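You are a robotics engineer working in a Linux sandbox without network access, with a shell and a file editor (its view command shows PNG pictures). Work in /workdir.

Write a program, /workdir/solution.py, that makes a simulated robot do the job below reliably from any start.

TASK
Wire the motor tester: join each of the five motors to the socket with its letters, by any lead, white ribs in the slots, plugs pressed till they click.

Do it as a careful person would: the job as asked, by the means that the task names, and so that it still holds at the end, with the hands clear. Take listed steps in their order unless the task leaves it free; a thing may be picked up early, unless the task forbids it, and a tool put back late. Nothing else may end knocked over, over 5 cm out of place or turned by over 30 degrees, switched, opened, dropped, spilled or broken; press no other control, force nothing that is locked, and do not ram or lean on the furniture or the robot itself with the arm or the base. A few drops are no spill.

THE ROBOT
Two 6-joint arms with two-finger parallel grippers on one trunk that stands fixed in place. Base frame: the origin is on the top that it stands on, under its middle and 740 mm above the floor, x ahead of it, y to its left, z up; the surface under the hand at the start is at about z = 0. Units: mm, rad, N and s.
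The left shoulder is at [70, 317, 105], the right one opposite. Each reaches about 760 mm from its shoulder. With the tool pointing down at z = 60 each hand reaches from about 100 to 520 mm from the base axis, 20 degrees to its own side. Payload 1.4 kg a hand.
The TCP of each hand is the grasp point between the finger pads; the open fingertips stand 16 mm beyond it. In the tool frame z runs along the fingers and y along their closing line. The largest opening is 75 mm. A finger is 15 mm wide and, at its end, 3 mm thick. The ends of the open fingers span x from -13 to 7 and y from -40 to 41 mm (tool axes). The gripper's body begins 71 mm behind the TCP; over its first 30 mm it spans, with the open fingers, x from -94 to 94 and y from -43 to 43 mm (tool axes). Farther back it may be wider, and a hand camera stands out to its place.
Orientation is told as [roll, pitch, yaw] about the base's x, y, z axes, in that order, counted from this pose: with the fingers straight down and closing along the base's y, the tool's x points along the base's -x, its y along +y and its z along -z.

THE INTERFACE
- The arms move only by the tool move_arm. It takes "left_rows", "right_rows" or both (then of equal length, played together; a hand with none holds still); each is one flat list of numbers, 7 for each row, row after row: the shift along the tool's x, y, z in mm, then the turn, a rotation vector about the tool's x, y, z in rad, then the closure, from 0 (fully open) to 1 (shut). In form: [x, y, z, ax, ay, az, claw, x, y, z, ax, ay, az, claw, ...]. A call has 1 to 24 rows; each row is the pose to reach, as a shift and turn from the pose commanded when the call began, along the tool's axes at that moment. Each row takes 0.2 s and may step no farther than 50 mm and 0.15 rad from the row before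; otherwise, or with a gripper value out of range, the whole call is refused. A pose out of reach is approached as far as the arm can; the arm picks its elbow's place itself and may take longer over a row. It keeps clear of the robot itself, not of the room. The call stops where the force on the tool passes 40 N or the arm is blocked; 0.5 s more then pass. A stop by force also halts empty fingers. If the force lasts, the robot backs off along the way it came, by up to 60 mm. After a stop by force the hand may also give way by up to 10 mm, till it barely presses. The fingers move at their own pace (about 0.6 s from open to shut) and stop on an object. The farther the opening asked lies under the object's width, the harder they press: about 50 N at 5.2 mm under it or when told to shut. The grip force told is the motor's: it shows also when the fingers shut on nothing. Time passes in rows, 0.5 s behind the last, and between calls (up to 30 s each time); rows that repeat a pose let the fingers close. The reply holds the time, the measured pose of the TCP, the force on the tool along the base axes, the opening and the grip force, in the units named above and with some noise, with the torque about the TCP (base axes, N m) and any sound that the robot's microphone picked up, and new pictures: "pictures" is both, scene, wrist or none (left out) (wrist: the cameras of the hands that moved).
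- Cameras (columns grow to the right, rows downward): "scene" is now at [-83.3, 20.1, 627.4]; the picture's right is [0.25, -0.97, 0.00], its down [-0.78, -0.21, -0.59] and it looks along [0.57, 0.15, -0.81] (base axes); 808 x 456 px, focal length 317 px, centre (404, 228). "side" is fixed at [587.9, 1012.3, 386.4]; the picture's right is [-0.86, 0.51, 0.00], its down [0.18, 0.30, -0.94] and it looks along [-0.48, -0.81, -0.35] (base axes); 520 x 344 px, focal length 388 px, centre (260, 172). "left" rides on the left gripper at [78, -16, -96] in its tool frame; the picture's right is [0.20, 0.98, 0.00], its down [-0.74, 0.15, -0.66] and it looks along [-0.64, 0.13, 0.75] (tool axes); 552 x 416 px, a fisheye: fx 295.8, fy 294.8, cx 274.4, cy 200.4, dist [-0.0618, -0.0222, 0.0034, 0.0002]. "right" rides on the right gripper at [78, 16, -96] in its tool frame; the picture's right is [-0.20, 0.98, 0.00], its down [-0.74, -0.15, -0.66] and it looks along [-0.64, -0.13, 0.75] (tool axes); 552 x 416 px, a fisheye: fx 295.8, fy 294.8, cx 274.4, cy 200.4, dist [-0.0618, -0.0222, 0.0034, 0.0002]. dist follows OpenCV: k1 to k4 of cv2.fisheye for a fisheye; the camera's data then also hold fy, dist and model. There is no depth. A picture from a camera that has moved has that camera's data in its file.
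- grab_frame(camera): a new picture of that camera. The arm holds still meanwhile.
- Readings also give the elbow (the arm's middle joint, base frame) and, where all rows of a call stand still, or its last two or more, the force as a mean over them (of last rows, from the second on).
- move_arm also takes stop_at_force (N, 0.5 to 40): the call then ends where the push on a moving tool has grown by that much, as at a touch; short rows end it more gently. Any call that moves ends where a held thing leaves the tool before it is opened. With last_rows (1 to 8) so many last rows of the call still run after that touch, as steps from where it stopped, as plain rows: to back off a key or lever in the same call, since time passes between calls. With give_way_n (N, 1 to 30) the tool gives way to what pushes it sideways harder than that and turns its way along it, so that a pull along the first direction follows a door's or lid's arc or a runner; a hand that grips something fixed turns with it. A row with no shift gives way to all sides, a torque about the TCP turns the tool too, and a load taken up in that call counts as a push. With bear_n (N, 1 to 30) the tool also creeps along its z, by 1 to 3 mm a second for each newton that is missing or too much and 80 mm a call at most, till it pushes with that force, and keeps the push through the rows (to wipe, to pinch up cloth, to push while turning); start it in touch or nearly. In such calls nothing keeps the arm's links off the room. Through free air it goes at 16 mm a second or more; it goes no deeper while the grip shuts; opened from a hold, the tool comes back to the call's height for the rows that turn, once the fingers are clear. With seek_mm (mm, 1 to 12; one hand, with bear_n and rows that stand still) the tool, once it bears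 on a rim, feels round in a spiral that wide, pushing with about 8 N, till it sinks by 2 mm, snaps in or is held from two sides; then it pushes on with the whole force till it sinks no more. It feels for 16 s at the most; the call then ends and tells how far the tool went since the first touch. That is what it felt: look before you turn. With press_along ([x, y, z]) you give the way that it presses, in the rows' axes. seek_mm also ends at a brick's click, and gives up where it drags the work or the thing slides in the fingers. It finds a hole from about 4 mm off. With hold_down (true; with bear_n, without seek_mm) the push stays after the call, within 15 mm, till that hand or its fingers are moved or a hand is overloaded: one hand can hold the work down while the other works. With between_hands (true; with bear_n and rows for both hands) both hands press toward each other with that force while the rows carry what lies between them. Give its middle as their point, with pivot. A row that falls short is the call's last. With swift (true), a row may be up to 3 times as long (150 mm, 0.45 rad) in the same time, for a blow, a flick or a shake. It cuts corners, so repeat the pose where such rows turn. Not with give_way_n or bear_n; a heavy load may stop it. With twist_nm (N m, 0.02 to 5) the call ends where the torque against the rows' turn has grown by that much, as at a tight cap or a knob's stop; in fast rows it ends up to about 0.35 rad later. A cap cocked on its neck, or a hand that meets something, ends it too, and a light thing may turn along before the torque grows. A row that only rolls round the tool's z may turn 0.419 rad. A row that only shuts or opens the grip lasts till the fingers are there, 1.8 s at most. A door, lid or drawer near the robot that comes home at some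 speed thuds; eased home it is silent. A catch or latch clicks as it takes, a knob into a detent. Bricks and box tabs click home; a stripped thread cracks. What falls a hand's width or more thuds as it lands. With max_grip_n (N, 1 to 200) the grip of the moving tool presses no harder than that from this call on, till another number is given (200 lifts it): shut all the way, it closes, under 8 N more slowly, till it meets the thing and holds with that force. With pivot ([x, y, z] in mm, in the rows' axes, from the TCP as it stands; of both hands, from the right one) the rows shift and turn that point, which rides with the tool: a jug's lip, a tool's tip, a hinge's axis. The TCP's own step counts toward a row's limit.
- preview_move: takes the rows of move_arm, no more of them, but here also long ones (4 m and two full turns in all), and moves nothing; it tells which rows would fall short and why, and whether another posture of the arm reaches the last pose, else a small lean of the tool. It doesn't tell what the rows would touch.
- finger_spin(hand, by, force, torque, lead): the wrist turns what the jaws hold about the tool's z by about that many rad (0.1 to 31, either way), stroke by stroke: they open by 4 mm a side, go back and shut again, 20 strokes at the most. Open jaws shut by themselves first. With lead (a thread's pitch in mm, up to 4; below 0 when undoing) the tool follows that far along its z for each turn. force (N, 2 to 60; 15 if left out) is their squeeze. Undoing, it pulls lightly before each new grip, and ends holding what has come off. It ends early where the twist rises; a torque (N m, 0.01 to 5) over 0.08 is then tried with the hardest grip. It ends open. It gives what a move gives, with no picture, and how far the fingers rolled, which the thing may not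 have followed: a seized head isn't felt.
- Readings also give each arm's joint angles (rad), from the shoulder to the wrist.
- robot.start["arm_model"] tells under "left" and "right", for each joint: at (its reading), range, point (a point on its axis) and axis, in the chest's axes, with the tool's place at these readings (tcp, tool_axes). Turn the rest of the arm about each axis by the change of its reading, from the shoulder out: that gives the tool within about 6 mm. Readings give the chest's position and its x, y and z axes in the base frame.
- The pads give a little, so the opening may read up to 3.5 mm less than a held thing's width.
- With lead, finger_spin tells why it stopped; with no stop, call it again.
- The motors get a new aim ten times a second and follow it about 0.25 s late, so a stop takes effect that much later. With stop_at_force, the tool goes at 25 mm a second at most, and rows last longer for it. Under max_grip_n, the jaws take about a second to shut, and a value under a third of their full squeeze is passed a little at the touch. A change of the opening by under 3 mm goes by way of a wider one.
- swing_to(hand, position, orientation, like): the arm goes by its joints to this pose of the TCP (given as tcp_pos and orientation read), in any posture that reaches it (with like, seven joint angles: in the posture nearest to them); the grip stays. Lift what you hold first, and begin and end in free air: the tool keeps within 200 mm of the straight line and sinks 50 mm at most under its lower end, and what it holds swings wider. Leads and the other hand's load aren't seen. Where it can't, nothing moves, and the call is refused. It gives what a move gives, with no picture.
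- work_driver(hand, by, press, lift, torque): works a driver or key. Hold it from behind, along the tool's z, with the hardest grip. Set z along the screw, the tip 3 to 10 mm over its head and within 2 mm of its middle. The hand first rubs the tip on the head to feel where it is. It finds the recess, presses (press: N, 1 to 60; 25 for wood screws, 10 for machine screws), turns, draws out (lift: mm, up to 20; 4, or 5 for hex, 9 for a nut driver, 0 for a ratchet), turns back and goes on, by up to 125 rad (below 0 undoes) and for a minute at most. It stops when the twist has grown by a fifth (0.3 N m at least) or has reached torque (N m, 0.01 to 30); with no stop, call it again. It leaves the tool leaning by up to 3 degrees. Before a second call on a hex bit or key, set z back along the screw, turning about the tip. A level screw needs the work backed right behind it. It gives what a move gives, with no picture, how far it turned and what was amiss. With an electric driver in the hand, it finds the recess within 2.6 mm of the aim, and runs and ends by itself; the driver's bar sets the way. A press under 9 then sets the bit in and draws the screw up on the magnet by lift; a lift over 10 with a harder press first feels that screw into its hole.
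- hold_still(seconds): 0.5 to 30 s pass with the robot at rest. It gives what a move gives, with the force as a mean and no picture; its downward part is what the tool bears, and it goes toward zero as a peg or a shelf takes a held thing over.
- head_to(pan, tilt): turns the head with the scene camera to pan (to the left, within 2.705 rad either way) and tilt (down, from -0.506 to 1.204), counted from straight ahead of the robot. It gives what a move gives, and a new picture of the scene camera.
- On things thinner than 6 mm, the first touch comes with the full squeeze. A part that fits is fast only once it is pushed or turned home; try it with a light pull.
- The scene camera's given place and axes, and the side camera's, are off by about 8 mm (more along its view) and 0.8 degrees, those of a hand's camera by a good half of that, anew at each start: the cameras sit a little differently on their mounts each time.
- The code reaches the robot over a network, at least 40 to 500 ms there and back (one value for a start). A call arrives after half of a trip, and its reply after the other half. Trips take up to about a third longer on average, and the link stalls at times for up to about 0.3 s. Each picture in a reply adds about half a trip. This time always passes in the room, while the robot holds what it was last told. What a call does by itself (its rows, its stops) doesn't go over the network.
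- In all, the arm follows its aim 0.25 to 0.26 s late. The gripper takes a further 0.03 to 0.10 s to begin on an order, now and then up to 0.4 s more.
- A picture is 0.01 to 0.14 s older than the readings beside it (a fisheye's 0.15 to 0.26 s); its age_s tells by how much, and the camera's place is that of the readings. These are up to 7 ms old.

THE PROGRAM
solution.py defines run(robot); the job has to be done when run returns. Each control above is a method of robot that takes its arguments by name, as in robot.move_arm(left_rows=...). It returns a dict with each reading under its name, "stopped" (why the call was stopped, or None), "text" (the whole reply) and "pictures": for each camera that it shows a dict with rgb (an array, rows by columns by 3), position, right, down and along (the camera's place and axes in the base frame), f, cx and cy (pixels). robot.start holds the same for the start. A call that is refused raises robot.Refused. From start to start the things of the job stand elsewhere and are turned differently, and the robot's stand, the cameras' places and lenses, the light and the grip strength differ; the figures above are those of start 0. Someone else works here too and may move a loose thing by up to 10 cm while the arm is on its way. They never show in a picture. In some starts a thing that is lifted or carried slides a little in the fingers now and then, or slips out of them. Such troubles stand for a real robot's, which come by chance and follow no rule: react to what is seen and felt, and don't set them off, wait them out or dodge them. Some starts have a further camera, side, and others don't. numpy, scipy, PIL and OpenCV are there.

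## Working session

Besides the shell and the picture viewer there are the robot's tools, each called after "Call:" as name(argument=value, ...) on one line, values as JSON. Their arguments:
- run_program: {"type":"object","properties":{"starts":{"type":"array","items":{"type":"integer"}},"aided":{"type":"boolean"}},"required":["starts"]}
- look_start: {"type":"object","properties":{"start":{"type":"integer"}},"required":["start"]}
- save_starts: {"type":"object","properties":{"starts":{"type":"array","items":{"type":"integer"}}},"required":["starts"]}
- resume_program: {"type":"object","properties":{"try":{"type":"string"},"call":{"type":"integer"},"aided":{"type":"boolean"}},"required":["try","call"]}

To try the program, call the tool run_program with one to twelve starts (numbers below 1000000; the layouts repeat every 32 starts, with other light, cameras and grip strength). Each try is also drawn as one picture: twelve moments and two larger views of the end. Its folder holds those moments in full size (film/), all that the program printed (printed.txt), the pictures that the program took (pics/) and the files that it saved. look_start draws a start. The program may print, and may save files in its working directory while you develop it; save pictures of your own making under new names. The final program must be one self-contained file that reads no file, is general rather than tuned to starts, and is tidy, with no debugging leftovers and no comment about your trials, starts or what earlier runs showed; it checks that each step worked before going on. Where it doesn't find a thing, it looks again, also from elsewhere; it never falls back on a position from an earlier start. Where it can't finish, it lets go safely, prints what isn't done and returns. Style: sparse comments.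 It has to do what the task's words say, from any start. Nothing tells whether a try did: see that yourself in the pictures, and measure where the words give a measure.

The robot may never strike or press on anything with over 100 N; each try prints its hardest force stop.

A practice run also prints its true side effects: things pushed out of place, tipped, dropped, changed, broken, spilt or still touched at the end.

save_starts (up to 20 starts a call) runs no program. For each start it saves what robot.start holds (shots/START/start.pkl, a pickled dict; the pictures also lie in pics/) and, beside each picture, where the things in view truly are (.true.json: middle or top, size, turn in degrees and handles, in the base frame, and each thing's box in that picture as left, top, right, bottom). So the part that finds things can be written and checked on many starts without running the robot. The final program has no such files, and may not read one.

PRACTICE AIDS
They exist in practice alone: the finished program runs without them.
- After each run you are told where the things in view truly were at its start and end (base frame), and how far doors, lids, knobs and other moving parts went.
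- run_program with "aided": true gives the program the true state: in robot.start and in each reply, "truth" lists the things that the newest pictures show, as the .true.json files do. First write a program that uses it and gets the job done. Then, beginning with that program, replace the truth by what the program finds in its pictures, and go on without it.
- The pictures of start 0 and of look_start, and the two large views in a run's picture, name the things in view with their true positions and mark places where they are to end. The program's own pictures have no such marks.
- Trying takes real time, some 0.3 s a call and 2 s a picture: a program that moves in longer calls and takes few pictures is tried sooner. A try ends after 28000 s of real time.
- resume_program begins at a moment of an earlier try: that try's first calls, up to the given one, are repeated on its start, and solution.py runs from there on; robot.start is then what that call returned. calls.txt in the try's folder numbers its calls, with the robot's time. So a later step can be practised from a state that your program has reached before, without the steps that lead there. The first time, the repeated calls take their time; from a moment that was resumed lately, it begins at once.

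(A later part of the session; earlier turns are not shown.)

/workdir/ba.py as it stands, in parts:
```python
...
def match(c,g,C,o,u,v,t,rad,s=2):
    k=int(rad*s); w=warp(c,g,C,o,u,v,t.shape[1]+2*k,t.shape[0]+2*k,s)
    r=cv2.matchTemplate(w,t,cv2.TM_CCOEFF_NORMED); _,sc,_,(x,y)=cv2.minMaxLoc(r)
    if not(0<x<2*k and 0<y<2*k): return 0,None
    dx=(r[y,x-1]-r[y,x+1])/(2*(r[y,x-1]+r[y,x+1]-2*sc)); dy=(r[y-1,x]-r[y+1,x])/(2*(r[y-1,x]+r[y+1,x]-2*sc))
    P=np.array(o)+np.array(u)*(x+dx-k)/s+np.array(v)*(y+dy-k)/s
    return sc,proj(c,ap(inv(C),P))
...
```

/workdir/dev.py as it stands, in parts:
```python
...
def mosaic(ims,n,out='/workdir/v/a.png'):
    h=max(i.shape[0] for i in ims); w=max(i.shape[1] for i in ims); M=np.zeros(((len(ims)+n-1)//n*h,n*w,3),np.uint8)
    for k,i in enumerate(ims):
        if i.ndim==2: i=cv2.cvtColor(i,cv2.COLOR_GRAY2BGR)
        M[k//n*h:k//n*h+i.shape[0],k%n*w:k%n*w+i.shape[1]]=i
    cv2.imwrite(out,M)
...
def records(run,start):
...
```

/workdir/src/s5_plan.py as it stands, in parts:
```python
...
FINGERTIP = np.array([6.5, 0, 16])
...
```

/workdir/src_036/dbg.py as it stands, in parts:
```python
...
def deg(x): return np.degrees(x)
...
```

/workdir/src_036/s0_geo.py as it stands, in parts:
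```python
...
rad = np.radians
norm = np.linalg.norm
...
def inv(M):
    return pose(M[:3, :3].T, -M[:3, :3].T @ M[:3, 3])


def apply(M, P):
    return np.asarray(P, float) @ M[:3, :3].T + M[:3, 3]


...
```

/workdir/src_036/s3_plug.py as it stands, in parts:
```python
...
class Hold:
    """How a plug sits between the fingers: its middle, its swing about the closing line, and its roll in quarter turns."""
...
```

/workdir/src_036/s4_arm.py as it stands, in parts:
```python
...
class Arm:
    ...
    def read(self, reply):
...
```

View /workdir/v/a.png

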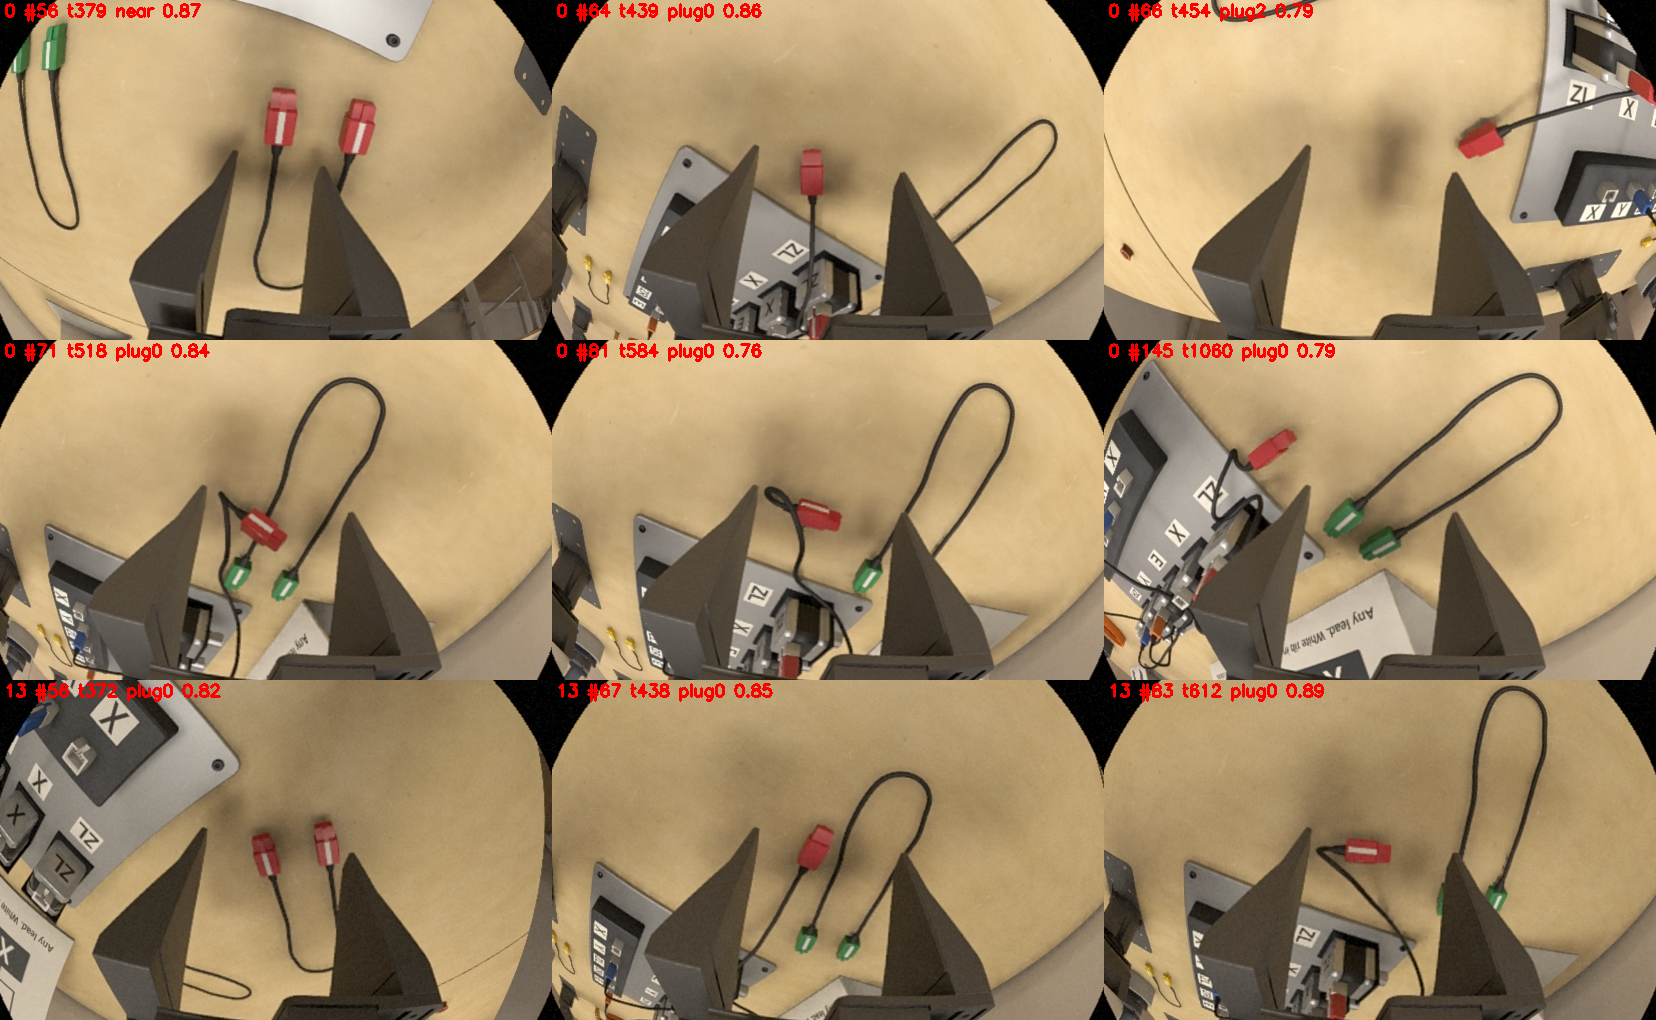

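```bash
cd /workdir && cat > T <<'E'
#!/bin/bash
# only the steps that were not clean
W=2000 ./L "$@" | python3 -c "
import sys,re
for l in sys.stdin:
    l=l.rstrip()
    if l.startswith('###') or '!!' in l or 'NO' in l or 'END' in l or 'None' in l or len(re.findall(' wt',l))>1 or 'thr' in l and 'POP' in l and 0:
        l=re.sub(r'stopped in row \d+ \(left hand\): ','',l); l=re.sub(r'short [\d.]+ [^[]*','short',l); l=re.sub(r' laid \[.*?\] T\[.*?\]','',l); l=re.sub(r'(mS? )+',lambda m:'m%d%s '%(m[0].count('m'),'S'*('S' in m[0])),l); l=re.sub(r'H-?\d+,-?\d+s','s',l)
        print(l[:${W:-300}])
"
E
chmod +x T; ./T 037 7 30 15 22 1 4 8 9 11 12
```

```text
### 7
b[m0] t90 c33 P1 G0.62 s95r0 s95<29 279 6 y-128 t88> !! something is in the way of the hand
b[m0] t108 c41 P1 G1.19 s75r0 s70<29 279 7 y-128 t87> !! something is in the way of the hand
b[m0] t124 c49 P0 POP s1 thr[-85 255] s3 m2 l1.3 NO[-1 -0 -1] s1 s2 m1S l3.2 OK
b[m0] t180 c73 P1 G1.55 s95r0 s95<-6 279 6 y-131 t90>k10 s95 wt29> s2 wt36> s10 wt41> s18 !! is held the wrong way lay [-63.7 320.9 37.6] [-.8 .5 .4] False
y[m4] t455 c179 P3 G1.75 s95r3 s100<-1 -203 13 y-126 t60> s100r3 wt47> s19r3 m1 l1.5 NO[-1 0 -2] s22r3 s23r3 m3S l1.0 NO[-3 0 -1] s20r3 m2 l.5 NO[2 0 -0] s23r3 s22r3 m1S l1.0 NO[1 -1 -1] s22r3 m2 l2.2 NO[-6 1 -8] s23r3
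o[m4] t1151 c453 P3 G1.19 s80r3 s80<-6 -247 8 y-63 t90>k-10 s80r3 m0.65#195 wt21> s-2r3 m1 l1.6 NO[7 -2 -2] s-2r3 s0r3 m2S l1.5 NO[6 -4 -2] s2r3 m1 l3.9 OK
== None [] t 1281.6 call 507 rise-0/0.46#222 rise2/0.59 review 0 [] {'b1': .7, 'm3': 1.6, 'b4': -.4, 'm2': .0, 'b0': .5, 'm1'
== None [] t 1294.7 call 512 END seated 10 t 1299.4
### 30
r[m0] t617 c242 P3<6 228 13 y80 t63> G4.26 s80r2 !! lies badly
r[m0] t682 c264 P3 G1.71 s80r2 s80<4 307 8 y27 t84> s80r2 wt27> s34r2 wt59> s46r2 wt77> t-10 s42r2 !! is held the wrong way lay [-4.2 319.8 33.5] [-.6 .7 .4] False
r[m0] t783 c299 P3 G2.47 s90r2 s100<8 261 9 y107 t90> s100r2 wt33> s20r2 wt47> s31r2 wt53> s31r2 !! is held the wrong way lay [-59.8 297.6 34.6] [-.7 .6 .4] False
r[m0] t919 c347 P3 G2.27 s85r2 s85<-7 260 10 y115 t85>k10 stalled 18.0 !! the fingers closed to 18.0 mm
r[m0] t957 c361 P3 G2.86 s90r2 s100<-8 260 10 y118 t86>k10 !! something is in the way of the hand
r[m0] t1028 c386 P3 G2.41 s85r2 s85<-16 267 10 y108 t84>k-10 stalled 19.8 !! the fingers closed to 19.5 mm
r[m0] t1069 c401 P3 G2.44 s75r2 s70<-14 267 10 y113 t85> s70r3 wt32> s33r3 wt61> s49r3 !! is held the wrong way lay [57.2 321.9 31.9] [-.5 .8 .4] False
y[m4] t1355 c508 P0 END seated 9 t 1359.4
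### 15
b[m0] t413 c170 P3 G2.95 s100r2 s100<-1 253 6 y24 t89> s100r2 wt22> s36r2 wt54> s23r2 !! is held the wrong way lay [-4.4 324.7 42] [-.5 .7 .4] False
b[m0] t494 c197 P2 G0.97 s70r3 s70<138 226 10 y88 t92> s70r3 wt31> short[59.3 172.6 44.9] !! the held thing left the tool
r[] t683 c270 P2 G0.88 s70r0 short[-189.1 218.6 21] short[-188.7 218.3 19.8] short[-189 218.3 19.7] s70<-190 200 6 y-5 t90> s69 wt11> s2 thr[-85 255] s1 m2 l3.5 OK
r[m0] t752 c301 P3 G0.8 s90r1 s95<-17 247 10 y33 t74> s95r2 wt27> s32r2 wt53> s30r2 wt64> s48r2 !! is held the wrong way lay [-62.6 301.8 30.4] [-.6 .7 .4] False
== None [] t 1093.8 call 427 rise-2/0.56 rise0/0.59 review 0 [] {'b1': -.6, 'm3': .6, 'b4': .8, 'm2': .3, 'b0': -.3, 'm1': .
== None [] t 1107.0 call 432 END seated 10 t 1111.3
### 22
r[m0] t521 c173 P1 G2.49 s100r1 s100<-24 243 10 y-115 t90>k20 s100r1 wt37> short[61.2 175.5 53.2] !! the held thing left the tool
g[m0] t762 c256 P2 G2.89 s100r3 s100<-24 212 8 y-76 t90>k20 s100r3 short[62.6 168.1 57.6] !! the held thing left the tool
y[m4] t1000 c335 P3 G0.66 s70r3 s70<1 -303 8 y-26 t90>k-10 s70r3 wt26> s10r3 m3 l3.3 NO[-4 2 -8] s14r3 m3 l3.7 OK
== None [] t 1140.0 call 381 review 0 [] {'b1': 1.4, 'm3': 1.9, 'b4': 2.5, 'm2': 2.4, 'b0': .7, 'm1': -.2
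== None [] t 1193.5 call 402 review 0 [] {'b1': 1.1, 'm3': .9, 'b4': 1.8, 'm2': 1.7, 'b0': .5, 'm1': .5,
== None [] t 1208.7 call 407 END seated 10 t 1213.4
### 1
b[m0] t141 c40 P1<-22 235 10 y-112 t90> G3.87 s100r1 !! lies badly
o[] t313 c96 P2 G0.28 s85r0 s85<61 -282 6 y158 t90> s85 THUD short[54.3 -249 199.2] !! the held thing left the tool
o[] t344 c107 P2 G0.48 s90r0 s90<68 -275 6 y167 t90> s90 THUD short[61.5 -238.5 200.3] !! the held thing left the tool
o[m4] t449 c140 P3 G1.6 s70r2 s70<23 -310 9 y152 t79> s70r2 wt26> s27r2 wt38> s31r2 !! is held the wrong way lay [-1.8 -324 40.5] [-.6 -.7 .4] False
g[] t829 c269 P3 G2.03 s90r2#114#115 s90<63 253 6 y-2 t90> !! something is in the way of the hand
g[] t864 c280 P3 G2.67 s95r2#119 s95<63 253 6 y-2 t90>k10 !! something is in the way of the hand
g[] t898 c291 P3 G3.08 s90r2#124 s90<63 253 6 y-2 t90>k-10 !! something is in the way of the hand
g[] t933 c302 P3 G3.46 s100r2#129 s100<63 253 6 y-2 t90>k-10 !! something is in the way of the hand
g[] t966 c313 P3 G3.84 s95r2#134#135 s95<63 253 6 y-2 t90>k20 !! something is in the way of the hand
g[] t999 c324 P3 G4.37 s90r2#139 s90<63 253 6 y-2 t90>k-20 !! something is in the way of the hand
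y[m4] t1317 c423 P0 END seated 9 t 1322.9
### 4
b[] t17 c6 P2 G0.21 s80r0 s80<23 250 6 y-17 t90> s80 THUD short[48.5 224.9 195.2] !! the held thing left the tool
b[m0] t108 c43 P1<-12 235 10 y-112 t90> G3.79 s95r1 !! lies badly
r[m0] t506 c195 P3 G0.9 s75r1 s100<-18 258 8 y150 t89> s100r1 + wt98> t-13 s21r1 + wt99> s39r1 wt82> s42r1 wt81> s50r1 !! is held the wrong way lay [-5.9 323.5 33.3] [-.6 .7 .4] False laid [-.1 -.4 -1.4] T[-11
y[] t881 c340 P4 G3.84 s70r0 short[-146.8 -267.6 61.9] s70<-134 -248 6 y154 t90>k20 s70 wt6> s8 thr[-55 -235] s6 m1 l3.4 OK
y[m4] t947 c366 P2<17 -303 8 y-20 t90> G0.68 s70r3#146 !! is not where it was
== None [] t 1070.9 call 409 rise2/0.52 rise0/0.00#183 review 0 [] {'b1': 1.3, 'm3': .8, 'b4': 2.2, 'm2': 2.5, 'b0': .9, 'm1
== None [] t 1098.7 call 421 rise1/0.39#211 rise0/0.00#213 review 0 [] {'b1': 1.0, 'm3': .5, 'b4': 1.4, 'm2': 2.3, 'b0': 1.0, '
== None [] t 1111.3 call 426 END seated 10 t 1115.8
### 8
r[m0] t443 c176 P3 G0.91 s75r1 s100<-23 255 8 y150 t89> s100r2 m0.68#74 wt142> s-1r2 m0.65#75 lay [18 302.6 17.5] [.5 -.7 -.5] True !! had to be turned over
g[] t615 c242 P3<-18 197 10 y-108 t87> !! is out of reach
g[] t633 c246 P3<5 211 9 y-162 t70> G6.74 s-105r0 unusable#102#103 !! MOVED
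g[] t662 c254 P3 G3.35 s90r1#107#108 s95<-11 203 8 y-109 t90>k-10 !! something is in the way of the hand
g[] t698 c266 P3 G0.85 s95r1 s80<-12 201 10 y-108 t89>k20 !! something is in the way of the hand
g[] t722 c275 P3 G1.57 s95r1 s100<-9 199 11 y-16 t102>k-10 !! something is in the way of the hand
g[] t747 c284 P3 G6.71 s-70r0 unusable#123 s-100<-11 198 8 y-104 t90>k10 !! something is in the way of the hand
g[] t773 c296 P3 G1.86 s90r1#129#130 s90<19 213 8 y-177 t76> !! the fingers closed to .0 mm
g[] t802 c307 P3 G2.31 s50r2#134#135#136 s65<25 212 7 y173 t84> s65r2 + wt8> t-12 s-19r2 !! is held the wrong way lay [45.3 252 30] [.4 -.8 -.5] False
g[m0] t934 c357 P3 G2.53 s90r2 s90<-9 204 7 y121 t90> s90r2 wt25> s18r2 lay [-42.1 280.4 17.5] [.6 -.6 -.5] True !! had to be turned over
g[m0] t995 c379 P3 G2.57 s65r2 s65<-9 197 12 y-174 t66>k-10 s65r2 wt28> s22r2 wt50> s27r2 wt62> s27r2 !! is held the wrong way lay [57.8 320.7 36.7] [-.5 .8 .4] False
g[m0] t1121 c425 P3 G1.57 s65r2 s65<55 247 10 y129 t73> s65r2 wt23> s6r2 lay [14.8 302.3 17.5] [.5 -.7 -.5] True !! had to be turned over
g[m0] t1186 c448 P2<4 294 11 y169 t72> G5.1 s-65r2 unusable !! lies badly
g[m0] t1237 c467 P1<41 244 9 y-125 t80> G5.76 s-75r1 unusable !! lies badly
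g[m0] t1283 c485 P3 G2.39 s55r2 s55<-20 215 13 y165 t61> s55r2 wt15> s4r2 lay [-104.8 248.5 17.5] [.6 -.5 -.5] True !! had to be turned over
y[] t1337 c505 P0 END seated 7 t 1343.0
### 9
b[m0] t92 c34 P3 G2.09 s80r2 s75<-26 238 8 y156 t88>k20 s75r3 wt22> s2r3 m2 l1.5 NO[-0 -0 -2] s6r3 s6r3 m1S l1.2 NO[0 -1 -1] s5r3 m1 l2.7 NO[-4 -0 -8] s5r3 m1 l1.2 NO[-0 -0 -1] s5r3 s5r3 m2S l.9 NO[1 -0 -1] s3r3
g[m0] t568 c229 P3 G0.93 s75r1 s75<-27 250 8 y-130 t90>k10 s75r1 wt23> s6r1 m3 l5.5 NO[-3 -1 -10] s14r1 m2 l.4 NO[-0 2 -0] s11r1 s11r1 m4S l2.9 OK
r[m0] t768 c313 P2 G1.58 s75r1 s75<-23 248 9 y-116 t90>k20 s75r1 short[61.1 175.3 58.2] !! the held thing left the tool
y[m4] t952 c387 P3 G1.71 s80r2 s85<16 -304 9 y151 t78> stalled 18.5 !! the fingers closed to 18.5 mm
y[m4] t990 c400 P3 G1.99 s70r2 s70<17 -304 9 y151 t78> s70r2 wt19> s18r2 lay [17.1 -301.8 17.5] [.6 .6 -.5] True short[11.3 -298.2 26.6] !! out of reach
y[m4] t1100 c442 P3 G1.5 s65r2 s65<-9 -229 9 y29 t78> s65r2 wt16> s5r2 lay [-43.7 -285.8 17.5] [.6 .6 -.5] True !! had to be turned over
y[m4] t1164 c465 P3 G1.5 s65r2 s65<-44 -259 12 y-72 t66> s65r2 wt16> s-5r2 lay [70.9 -303.5 17.5] [.5 .7 -.5] True !! had to be turned over
y[m4] t1229 c486 P3 G1.5 s65r2 s65<36 -275 14 y-66 t78> stalled 19.6 !! the fingers closed to 19.6 mm
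y[m4] t1263 c499 P0 POP !! the fingers stand 3.1 mm1 apart
y[m4] t1328 c526 P0 END seated 9 t 1333.0
### 11
g[m0] t471 c164 P1<-21 234 10 y-111 t90> G3.31 s100r0 !! lies badly
r[] t642 c225 P2 G0.67 s95r0 s95<-154 164 6 y-22 t90> s95 wt11> s0 thr[-85 235] s-1 m2 l-.3 NO[2 4 0] s0 s0 m1S l.3 NO[3 5 -0] thr[-85 255] s0 m1 l2.7 OK
== None [] t 1019.3 call 354 review 0 [] {'b1': -.1, 'm3': .4, 'b4': .2, 'm2': .6, 'b0': -.4, '
== None [] t 1033.8 call 359 END seated 10 t 1038.2
### 12
b[m0] t91 c31 P3<-21 245 8 y154 t88> G5.11 s90r2 unusable !! lies badly
o[m4] t368 c124 P3 G0.72 s75r3 s75<6 -287 8 y8 t90>k-10 s75r3 wt21> s5r3 m1 l.4 NO[1 -1 -0] s6r3 s8r3 m2S l2.9 OK
== None [] t 1051.4 call 361 review 0 [] {'b1': -1.2, 'm3': .0, 'b4': .2, 'm2': .0, 'b0': .6, 'm1': .
== None [] t 1066.9 call 366 END seated 10 t 1071.7
```

```bash
cd /workdir && cat > t75.py <<'E'
from dev import *
import re
# hover picture after each throw and the outcome
run=sys.argv[1]; ims=[]
for a in sys.argv[2:]:
    s,t=a.split(':'); L=open(f'runs/{run}_start{s}/log.txt').read().split('\n== ')
    k=next(i for i,b in enumerate(L) if re.search(r' t %s\.'%t,b.split('\n')[0])); b=L[k]; b=b[b.index('  throw'):]
    n=int(re.search(r'snap (\d+)',b)[1]); R=records(run,int(s)); d=R[n]
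    pre=[l for l in L[k].split('\n') if l.startswith('  held')]
    print(a,[re.findall(r'<\[(.*?)\] (y-?\d+ t\d+)',l) for l in pre[1:3]])
    im=cv2.imread(d['pic']); im=(255*(im/255.)**.75).astype(np.uint8); cv2.putText(im,a,(4,16),0,.55,(0,0,255),2); ims.append(im[:300])
mosaic(ims,3)
E
./L 037 9 1 30 | grep -n "^[yor]\[\]" | cut -c1-100; python3 t75.py 037 13:29 13:366 13:182 0:29 0:370 0:191
```

```text
5:o[] t328 c137 P2 G0.51 s95r0 s95<111 -228 6 y176 t90> H17,11s95 wt19> H-8,24s24 thr[-75 -235] H-8,
11:r[] t710 c289 P2 G0.79 s90r0 s85<-179 151 6 y-19 t90>k10 H15,14s85 wt13> H-3,20s5 thr[-85 235] H-
14:y[] t889 c362 P2 G0.37 s90r0 s90<-170 -144 6 y179 t90> H17,12s90 wt10> H-3,20s10 thr[-85 -235] H-
22:y[] t1286 c506 P2 G1.35 s15r0 s15<55 -140 72 y-89> H5,18s12 thr[-70 -285] H3,20s12 m m l3.8 OK
31:o[] t313 c96 P2 G0.28 s85r0 s85<61 -282 6 y158 t90> H16,12s85 THUD short 183.6097478353681 stoppe
32:o[] t344 c107 P2 G0.48 s90r0 s90<68 -275 6 y167 t90> H16,11s90 THUD short 176.35838481108004 stop
33:o[] t375 c117 P2 G0.35 s90r0 s90<71 -263 6 y-176 t90> H17,10s90 wt10> H-2,20s2 thr[-85 -235] H-2,
37:r[] t642 c202 P2 G0.56 s100r0 s80<-74 223 6 y-31 t90> H15,14s80 wt16> H-5,22s9 thr[-85 235] H-4,2
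48:y[] t1248 c402 P2 G0.49 s100r0 s80<-170 -114 6 y-164 t90> H15,13s80 wt13> H-3,20s2 thr[-85 -235] 
55:o[] t193 c75 P2 G0.07 s70r0 s70<66 -259 6 y169 t90> H12,18s70 wt16> H-6,22s7 thr[-85 -255] H-5,22
61:r[] t549 c215 P2 G0.59 s95r0 s95<-155 152 6 y-6 t90> H17,10s95 wt11> H-2,20s2 thr[-85 255] H-2,20
74:y[] t1288 c482 P2 G0.48 s95r0 s90<-113 -234 6 y153 t90> H15,12s90 wt13> H-3,20s3 thr[-85 -255] H-
13:29 [[('-59. 225.   7.', 'y-53 t85'), (' 45. 177.  48.', 'y0 t16')], [('-29. 240.   8.', 'y-175 t90'), (' 55. 140.  94.', 'y-89 t3')]]
13:366 [[('-97. 258.   8.', 'y-42 t74'), (' 44. 256.  49.', 'y0 t14')], [(' 45. 337.   9.', 'y21 t78'), (' 54. 141.  94.', 'y-89 t4')]]
13:182 [[('  44. -214.   10.', 'y161 t89'), ('  44. -261.   48.', 'y-179 t26')], [('  -1. -290.    8.', 'y-4 t90'), ('  47. -143.   98.', 'y-90 t0')]]
0:29 [[('-39. 200.   7.', 'y-36 t79'), (' 44. 177.  49.', 'y0 t15')], [('-19. 209.   8.', 'y170 t88'), (' 53. 139.  97.', 'y-90 t2')]]
0:370 [[('-71. 239.   9.', 'y-33 t73'), (' 46. 258.  51.', 'y0 t12')], [('-28. 225.  10.', 'y50 t72'), (' 55. 141.  92.', 'y-90 t4')]]
0:191 [[('  14. -202.   10.', 'y166 t90'), ('  42. -258.   50.', 'y-180 t28')], [(' -48. -265.    8.', 'y-35 t90'), ('  57. -145.   93.', 'y-91 t6')]]
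```

View /workdir/v/a.png

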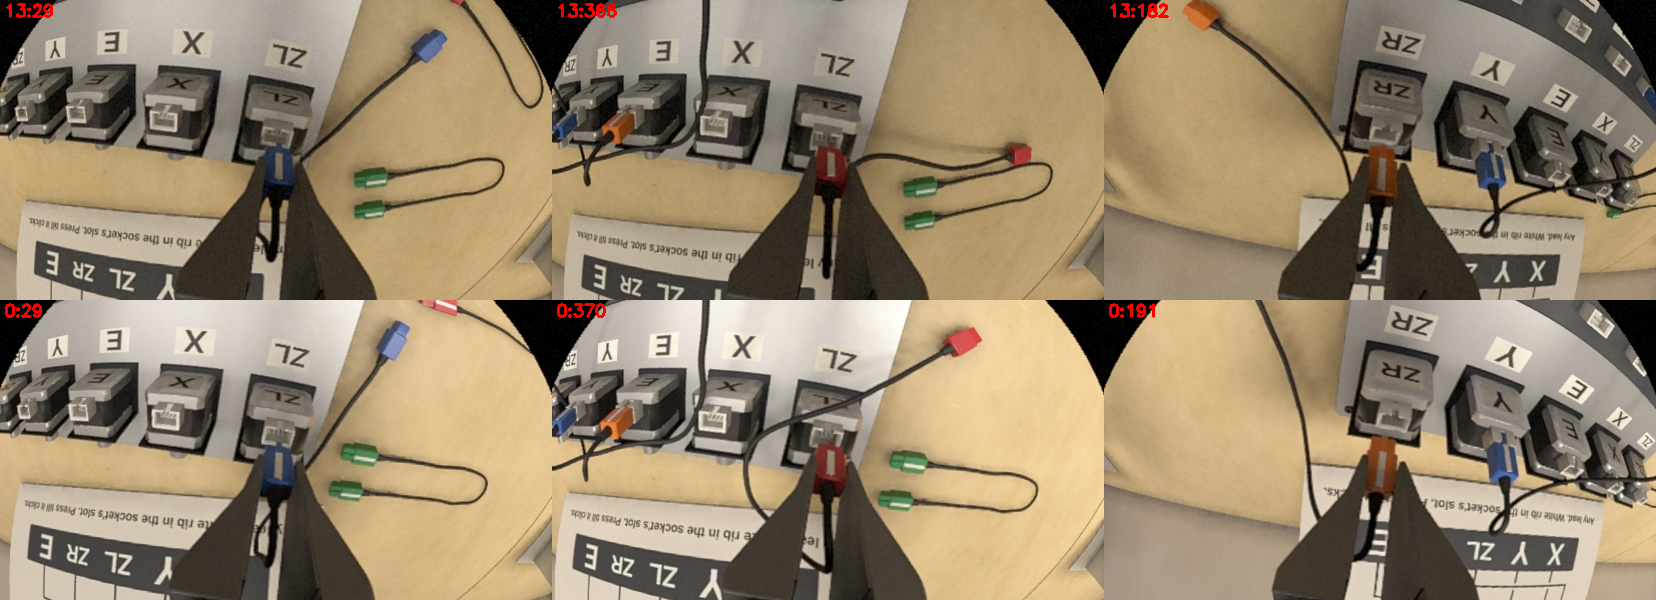

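```bash
cd /workdir
cat > t76.py <<'E'
from dev import *
import re
num=lambda s:[float(x) for x in re.findall(r'-?\d+\.?\d*',s)]
def true_swing(d,guess):
    G=d['tool']; c,y,t=min(d['truth'],key=lambda t:norm(t[0]-G[:3,3])); S=rad(np.arange(-130,131,1.))
    tilt=deg(np.arccos(np.clip(-(G[2,0]*np.sin(S)+G[2,2]*np.cos(S)),-1,1)))
    return deg(S[np.argmin(abs(tilt-t)+0.1*abs(deg(S)-guess))]), apply(inv(G),c)
if __name__=='__main__':
  rows=[]
  for f in sorted(sum([glob.glob(f'runs/{r}_start*/log.txt') for r in sys.argv[1:]],[])):
    run,st=re.search(r'runs/(\d+)_start(\d+)',f).groups()
    L=[l for l in open(f) if not re.match(r'\s+(go|creep|fix) ',l)]; R=None
    for i,l in enumerate(L):
        if l.startswith('  pivot'):
            R=R or records(run,int(st))
            m=re.search(r'held \[(.*?)\] (-?\d+) (\d) ([\d.]+) w ([\d.]+) ([\d.]+)',L[i-2]); g=re.search(r'expect \[(.*?)\] (-?\d+)',l)
            if not m: continue
            d0=R[int(L[i-1].split()[1])]; s0,c0=true_swing(d0,int(m[2])); r=int(m[3])
            e=Hold(num(g[1]),rad(int(g[2])),r); x,_,z=e.tip-FINGERTIP; lean=deg(np.arctan2(-x,z))
            out=f"{st:>2}@{d0['clock']:<4.0f} r{r} w{m[5]} s{m[2]}/{s0:.0f} c{c0[0]:.0f},{c0[2]:.0f}/{num(m[1])[0]:.0f},{num(m[1])[2]:.0f} L{lean:.0f} g{g[2]}"; end=99
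            for j in range(i+1,i+14):
                k=L[j]
                if k.startswith('  first'):
                    T=[(num(a),float(t)) for a,t in re.findall(r'<\[(.*?)\] y-?\d+ t(\d+)>',k)]; T=[t for t in T if abs(abs(t[0][1])-175)<16 and t[0][2]<60]
                    out+=f" | ft{T[0][1]:.0f}" if T else ' | ft?'
                if k.startswith('  wall'):
                    T=[(num(a),float(t)) for a,t in re.findall(r'<\[(.*?)\] y-?\d+ t(\d+)>',k)]; T=[t for t in T if abs(abs(t[0][1])-172)<16 and t[0][2]<60]
                    out+=f" w{T[0][1]-lean:.0f}" if T else ' w?'
                if k.startswith('  tamp'): t=re.search(r'T\[(.*?)\]',k); n=num(k); out+=f" tp{n[2]:.0f}"
                if k.startswith('  held'):
                    m2=re.search(r'held \[(.*?)\] (-?\d+) (\d) ([\d.]+)',k); s1,c1=true_swing(R[int(L[j+1].split()[1])],int(m2[2])); out+=f" | s{m2[2]}/{s1:.0f} c{c1[0]:.0f},{c1[2]:.0f}"; end=s1; break
                if '!!' in k: out+=' LOST'; break
            rows.append((r,end,out))
  for r in (0,1,3,2):
    v=[x for x in rows if x[0]==r]; print('roll',r,len(v),'true after',np.percentile([x[1] for x in v],[10,50,90]))
    for x in v:
        if x[1]>19: print('  ',x[2])
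E
python3 t76.py 037
```

```text
roll 0 64 true after [ 4.   8.5 20.5]
    0@210  r0 w15.7 s85/85 c17,13/17,13 L-2 g6 | ft16 w16 tp0 | s25/30 c-4,23
    1@337  r0 w15.5 s85/86 c16,13/16,12 L8 g2 LOST
    1@368  r0 w15.5 s90/90 c17,12/16,11 L9 g2 LOST
   13@1122 r0 w14.5 s50/49 c16,-4/6,13 L22 g2 LOST
    4@38   r0 w15.6 s80/79 c14,16/15,16 L9 g2 LOST
    7@232  r0 w15.8 s10/14 c-10,20/-10,20 L27 g8 | ft25 w14 tp-6 | s18/22 c-9,16
    9@349  r0 w15.4 s95/93 c17,12/17,11 L8 g2 | ft20 w11 tp-0 | s24/25 c-7,22
roll 1 35 true after [ 3.  13.  64.4]
    0@119  r1 w12.1 s70/71 c16,17/16,16 L16 g-6 | ft25 w8 tp8 tp-1 | s22/25 c-9,20
    0@852  r1 w11.9 s60/89 c14,17/15,13 L15 g-6 | ft32 w19 tp4 tp-0 | s31/44 c-4,25
    0@869  r1 w12.1 s31/44 c-4,25/-2,21 L29 g0 | ft42 w26 tp-6 | s38/49 c-6,22
    0@882  r1 w12.1 s38/49 c-6,22/-8,22 L30 g14 | ft54 w39 tp-7 | s40/56 c-7,17
   11@127  r1 w12.1 s95/82 c15,11/16,9 L24 g-6 | ft27 w8 tp-2 | s19/24 c-10,19
   13@111  r1 w12.5 s85/92 c16,11/17,10 L20 g-6 | ft29 w13 tp-0 | s16/21 c-10,21
   22@142  r1 w12.2 s65/68 c14,18/14,17 L18 g-6 | ft31 w12 tp-2 | s28/33 c-10,21
   22@544  r1 w12.6 s100/91 c17,12/14,9 L28 g-6 | ft28 w9 LOST
    4@547  r1 w12.2 s100/107 c13,8/10,6 L33 g-2 | ft69 w65 tp-13 | s21/67 c-4,17
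    4@573  r1 w11.5 s43/67 c-2,16/-8,21 L35 g18 | ft80 w64 tp-8 | s39/66 c-4,19
    4@589  r1 w12.0 s39/66 c-4,19/-6,18 L33 g8 | ft62 w49 tp-7 | s42/57 c-10,17
    4@602  r1 w12.2 s42/57 c-10,17/-11,18 L34 g24 | ft65 w47 tp-5 | s50/62 c-12,15
    9@790  r1 w12.2 s75/77 c12,15/12,15 L28 g-6 | ft30 LOST
roll 3 29 true after [ 6.4 17.  99. ]
    0@605  r3 w13.4 s70/73 c14,16/14,15 L22 g-6 LOST
    0@697  r3 w12.6 s90/130 c16,0/10,10 L29 g2 | ft38 w49 tp-8 LOST
    0@787  r3 w12.8 s70/87 c18,12/17,16 L13 g-6 | ft20 w9 tp10 tp-3 LOST
   15@528  r3 w12.0 s70/81 c12,16/14,14 L23 g-6 | ft32 w8 LOST
   15@880  r3 w12.0 s75/88 c16,12/15,14 L22 g-6 | ft30 w14 tp4 tp2 tp1 | s22/29 c-10,22
   22@792  r3 w13.3 s100/93 c18,10/18,8 L21 g-6 LOST
   30@1108 r3 w12.0 s70/82 c16,16/15,17 L19 g-6 | ft25 w13 tp7 tp6 tp-8 | s33/43 c-6,18
   30@1127 r3 w12.3 s33/43 c-6,18/-9,21 L20 g22 | ft53 w41 tp-6 | s49/53 c-8,16
   30@1224 r3 w12.0 s65/67 c13,12/14,12 L22 g-6 | ft28 w12 tp2 | s18/26 c-7,25
    7@494  r3 w12.1 s100/83 c23,-2/16,4 L27 g-6 | ft10 w20 tp-3 | s19/25 c3,25
roll 2 31 true after [ 7. 30. 57.]
    1@489  r2 w15.8 s70/72 c16,12/15,12 L12 g2 | ft28 w14 tp0 | s27/28 c-6,24
    1@510  r2 w15.8 s27/28 c-6,24/-6,24 L21 g16 | ft36 w17 tp-3 | s31/37 c-10,18
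   13@474  r2 w15.8 s70/70 c16,16/16,15 L7 g2 | ft27 w17 tp2 tp-1 | s33/37 c-6,23
   13@493  r2 w15.8 s33/37 c-6,23/-6,23 L31 g12 | ft43 w18 tp-8 | s38/48 c-10,16
   13@505  r2 w15.8 s38/48 c-10,16/-11,18 L32 g26 | ft58 w43 tp-10 | s33/68 c-9,14
   15@451  r2 w15.5 s100/93 c18,10/17,9 L13 g2 | ft22 w9 tp5 tp-5 | s36/34 c-4,18
   15@471  r2 w15.8 s36/34 c-4,18/-6,22 L34 g10 | ft40 w20 tp-1 | s23/24 c-13,18
   15@791  r2 w15.5 s95/94 c19,7/18,7 L12 g2 | ft23 w15 tp5 tp-3 | s32/31 c-3,19
   15@810  r2 w16.0 s32/31 c-3,19/-6,23 L34 g8 | ft39 w19 tp-6 | s30/30 c-9,15
   15@822  r2 w16.0 s30/30 c-9,15/-12,18 L34 g22 | ft41 w30 tp-5 | s48/39 c-7,14
   30@725  r2 w15.6 s80/75 c17,15/15,16 L12 g2 | ft28 w15 tp3 tp-0 | s34/38 c-7,24
   30@745  r2 w15.9 s34/38 c-7,24/-6,23 L22 g20 | ft48 w37 tp-7 | s46/57 c-6,17
   30@757  r2 w15.9 s46/57 c-6,17/-7,17 L21 g30 | ft67 w56 tp-10 | s42/75 c-6,14
   30@824  r2 w15.6 s100/86 c14,13/16,10 L14 g2 | ft23 w19 tp-2 | s20/38 c-2,22
   30@841  r2 w15.9 s20/38 c-2,22/-5,21 L21 g10 | ft43 w26 tp-2 | s31/35 c-5,20
   30@852  r2 w15.9 s31/35 c-5,20/-7,21 L21 g20 | ft45 w32 tp-2 | s31/35 c-5,19
    8@480  r2 w14.2 s100/109 c14,7/10,7 L30 g2 | ft98 w112 tp-2 | s-1/113 c-6,15
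    8@964  r2 w15.7 s90/86 c16,14/16,13 L15 g2 | ft22 w10 tp4 tp1 | s18/25 c-5,23
    8@1032 r2 w16.4 s65/67 c15,10/15,10 L11 g2 | ft21 w17 tp-1 | s22/24 c-2,20
    8@1046 r2 w15.8 s22/24 c-2,20/-5,23 L33 g2 | ft34 w17 tp-7 | s27/30 c-8,17
    8@1057 r2 w15.8 s27/30 c-8,17/-10,20 L33 g16 | ft41 w29 tp-9 | s27/39 c-7,14
    9@1024 r2 w15.7 s70/74 c17,12/17,12 L7 g2 | ft20 w12 tp4 tp-1 | s18/22 c-3,22
```

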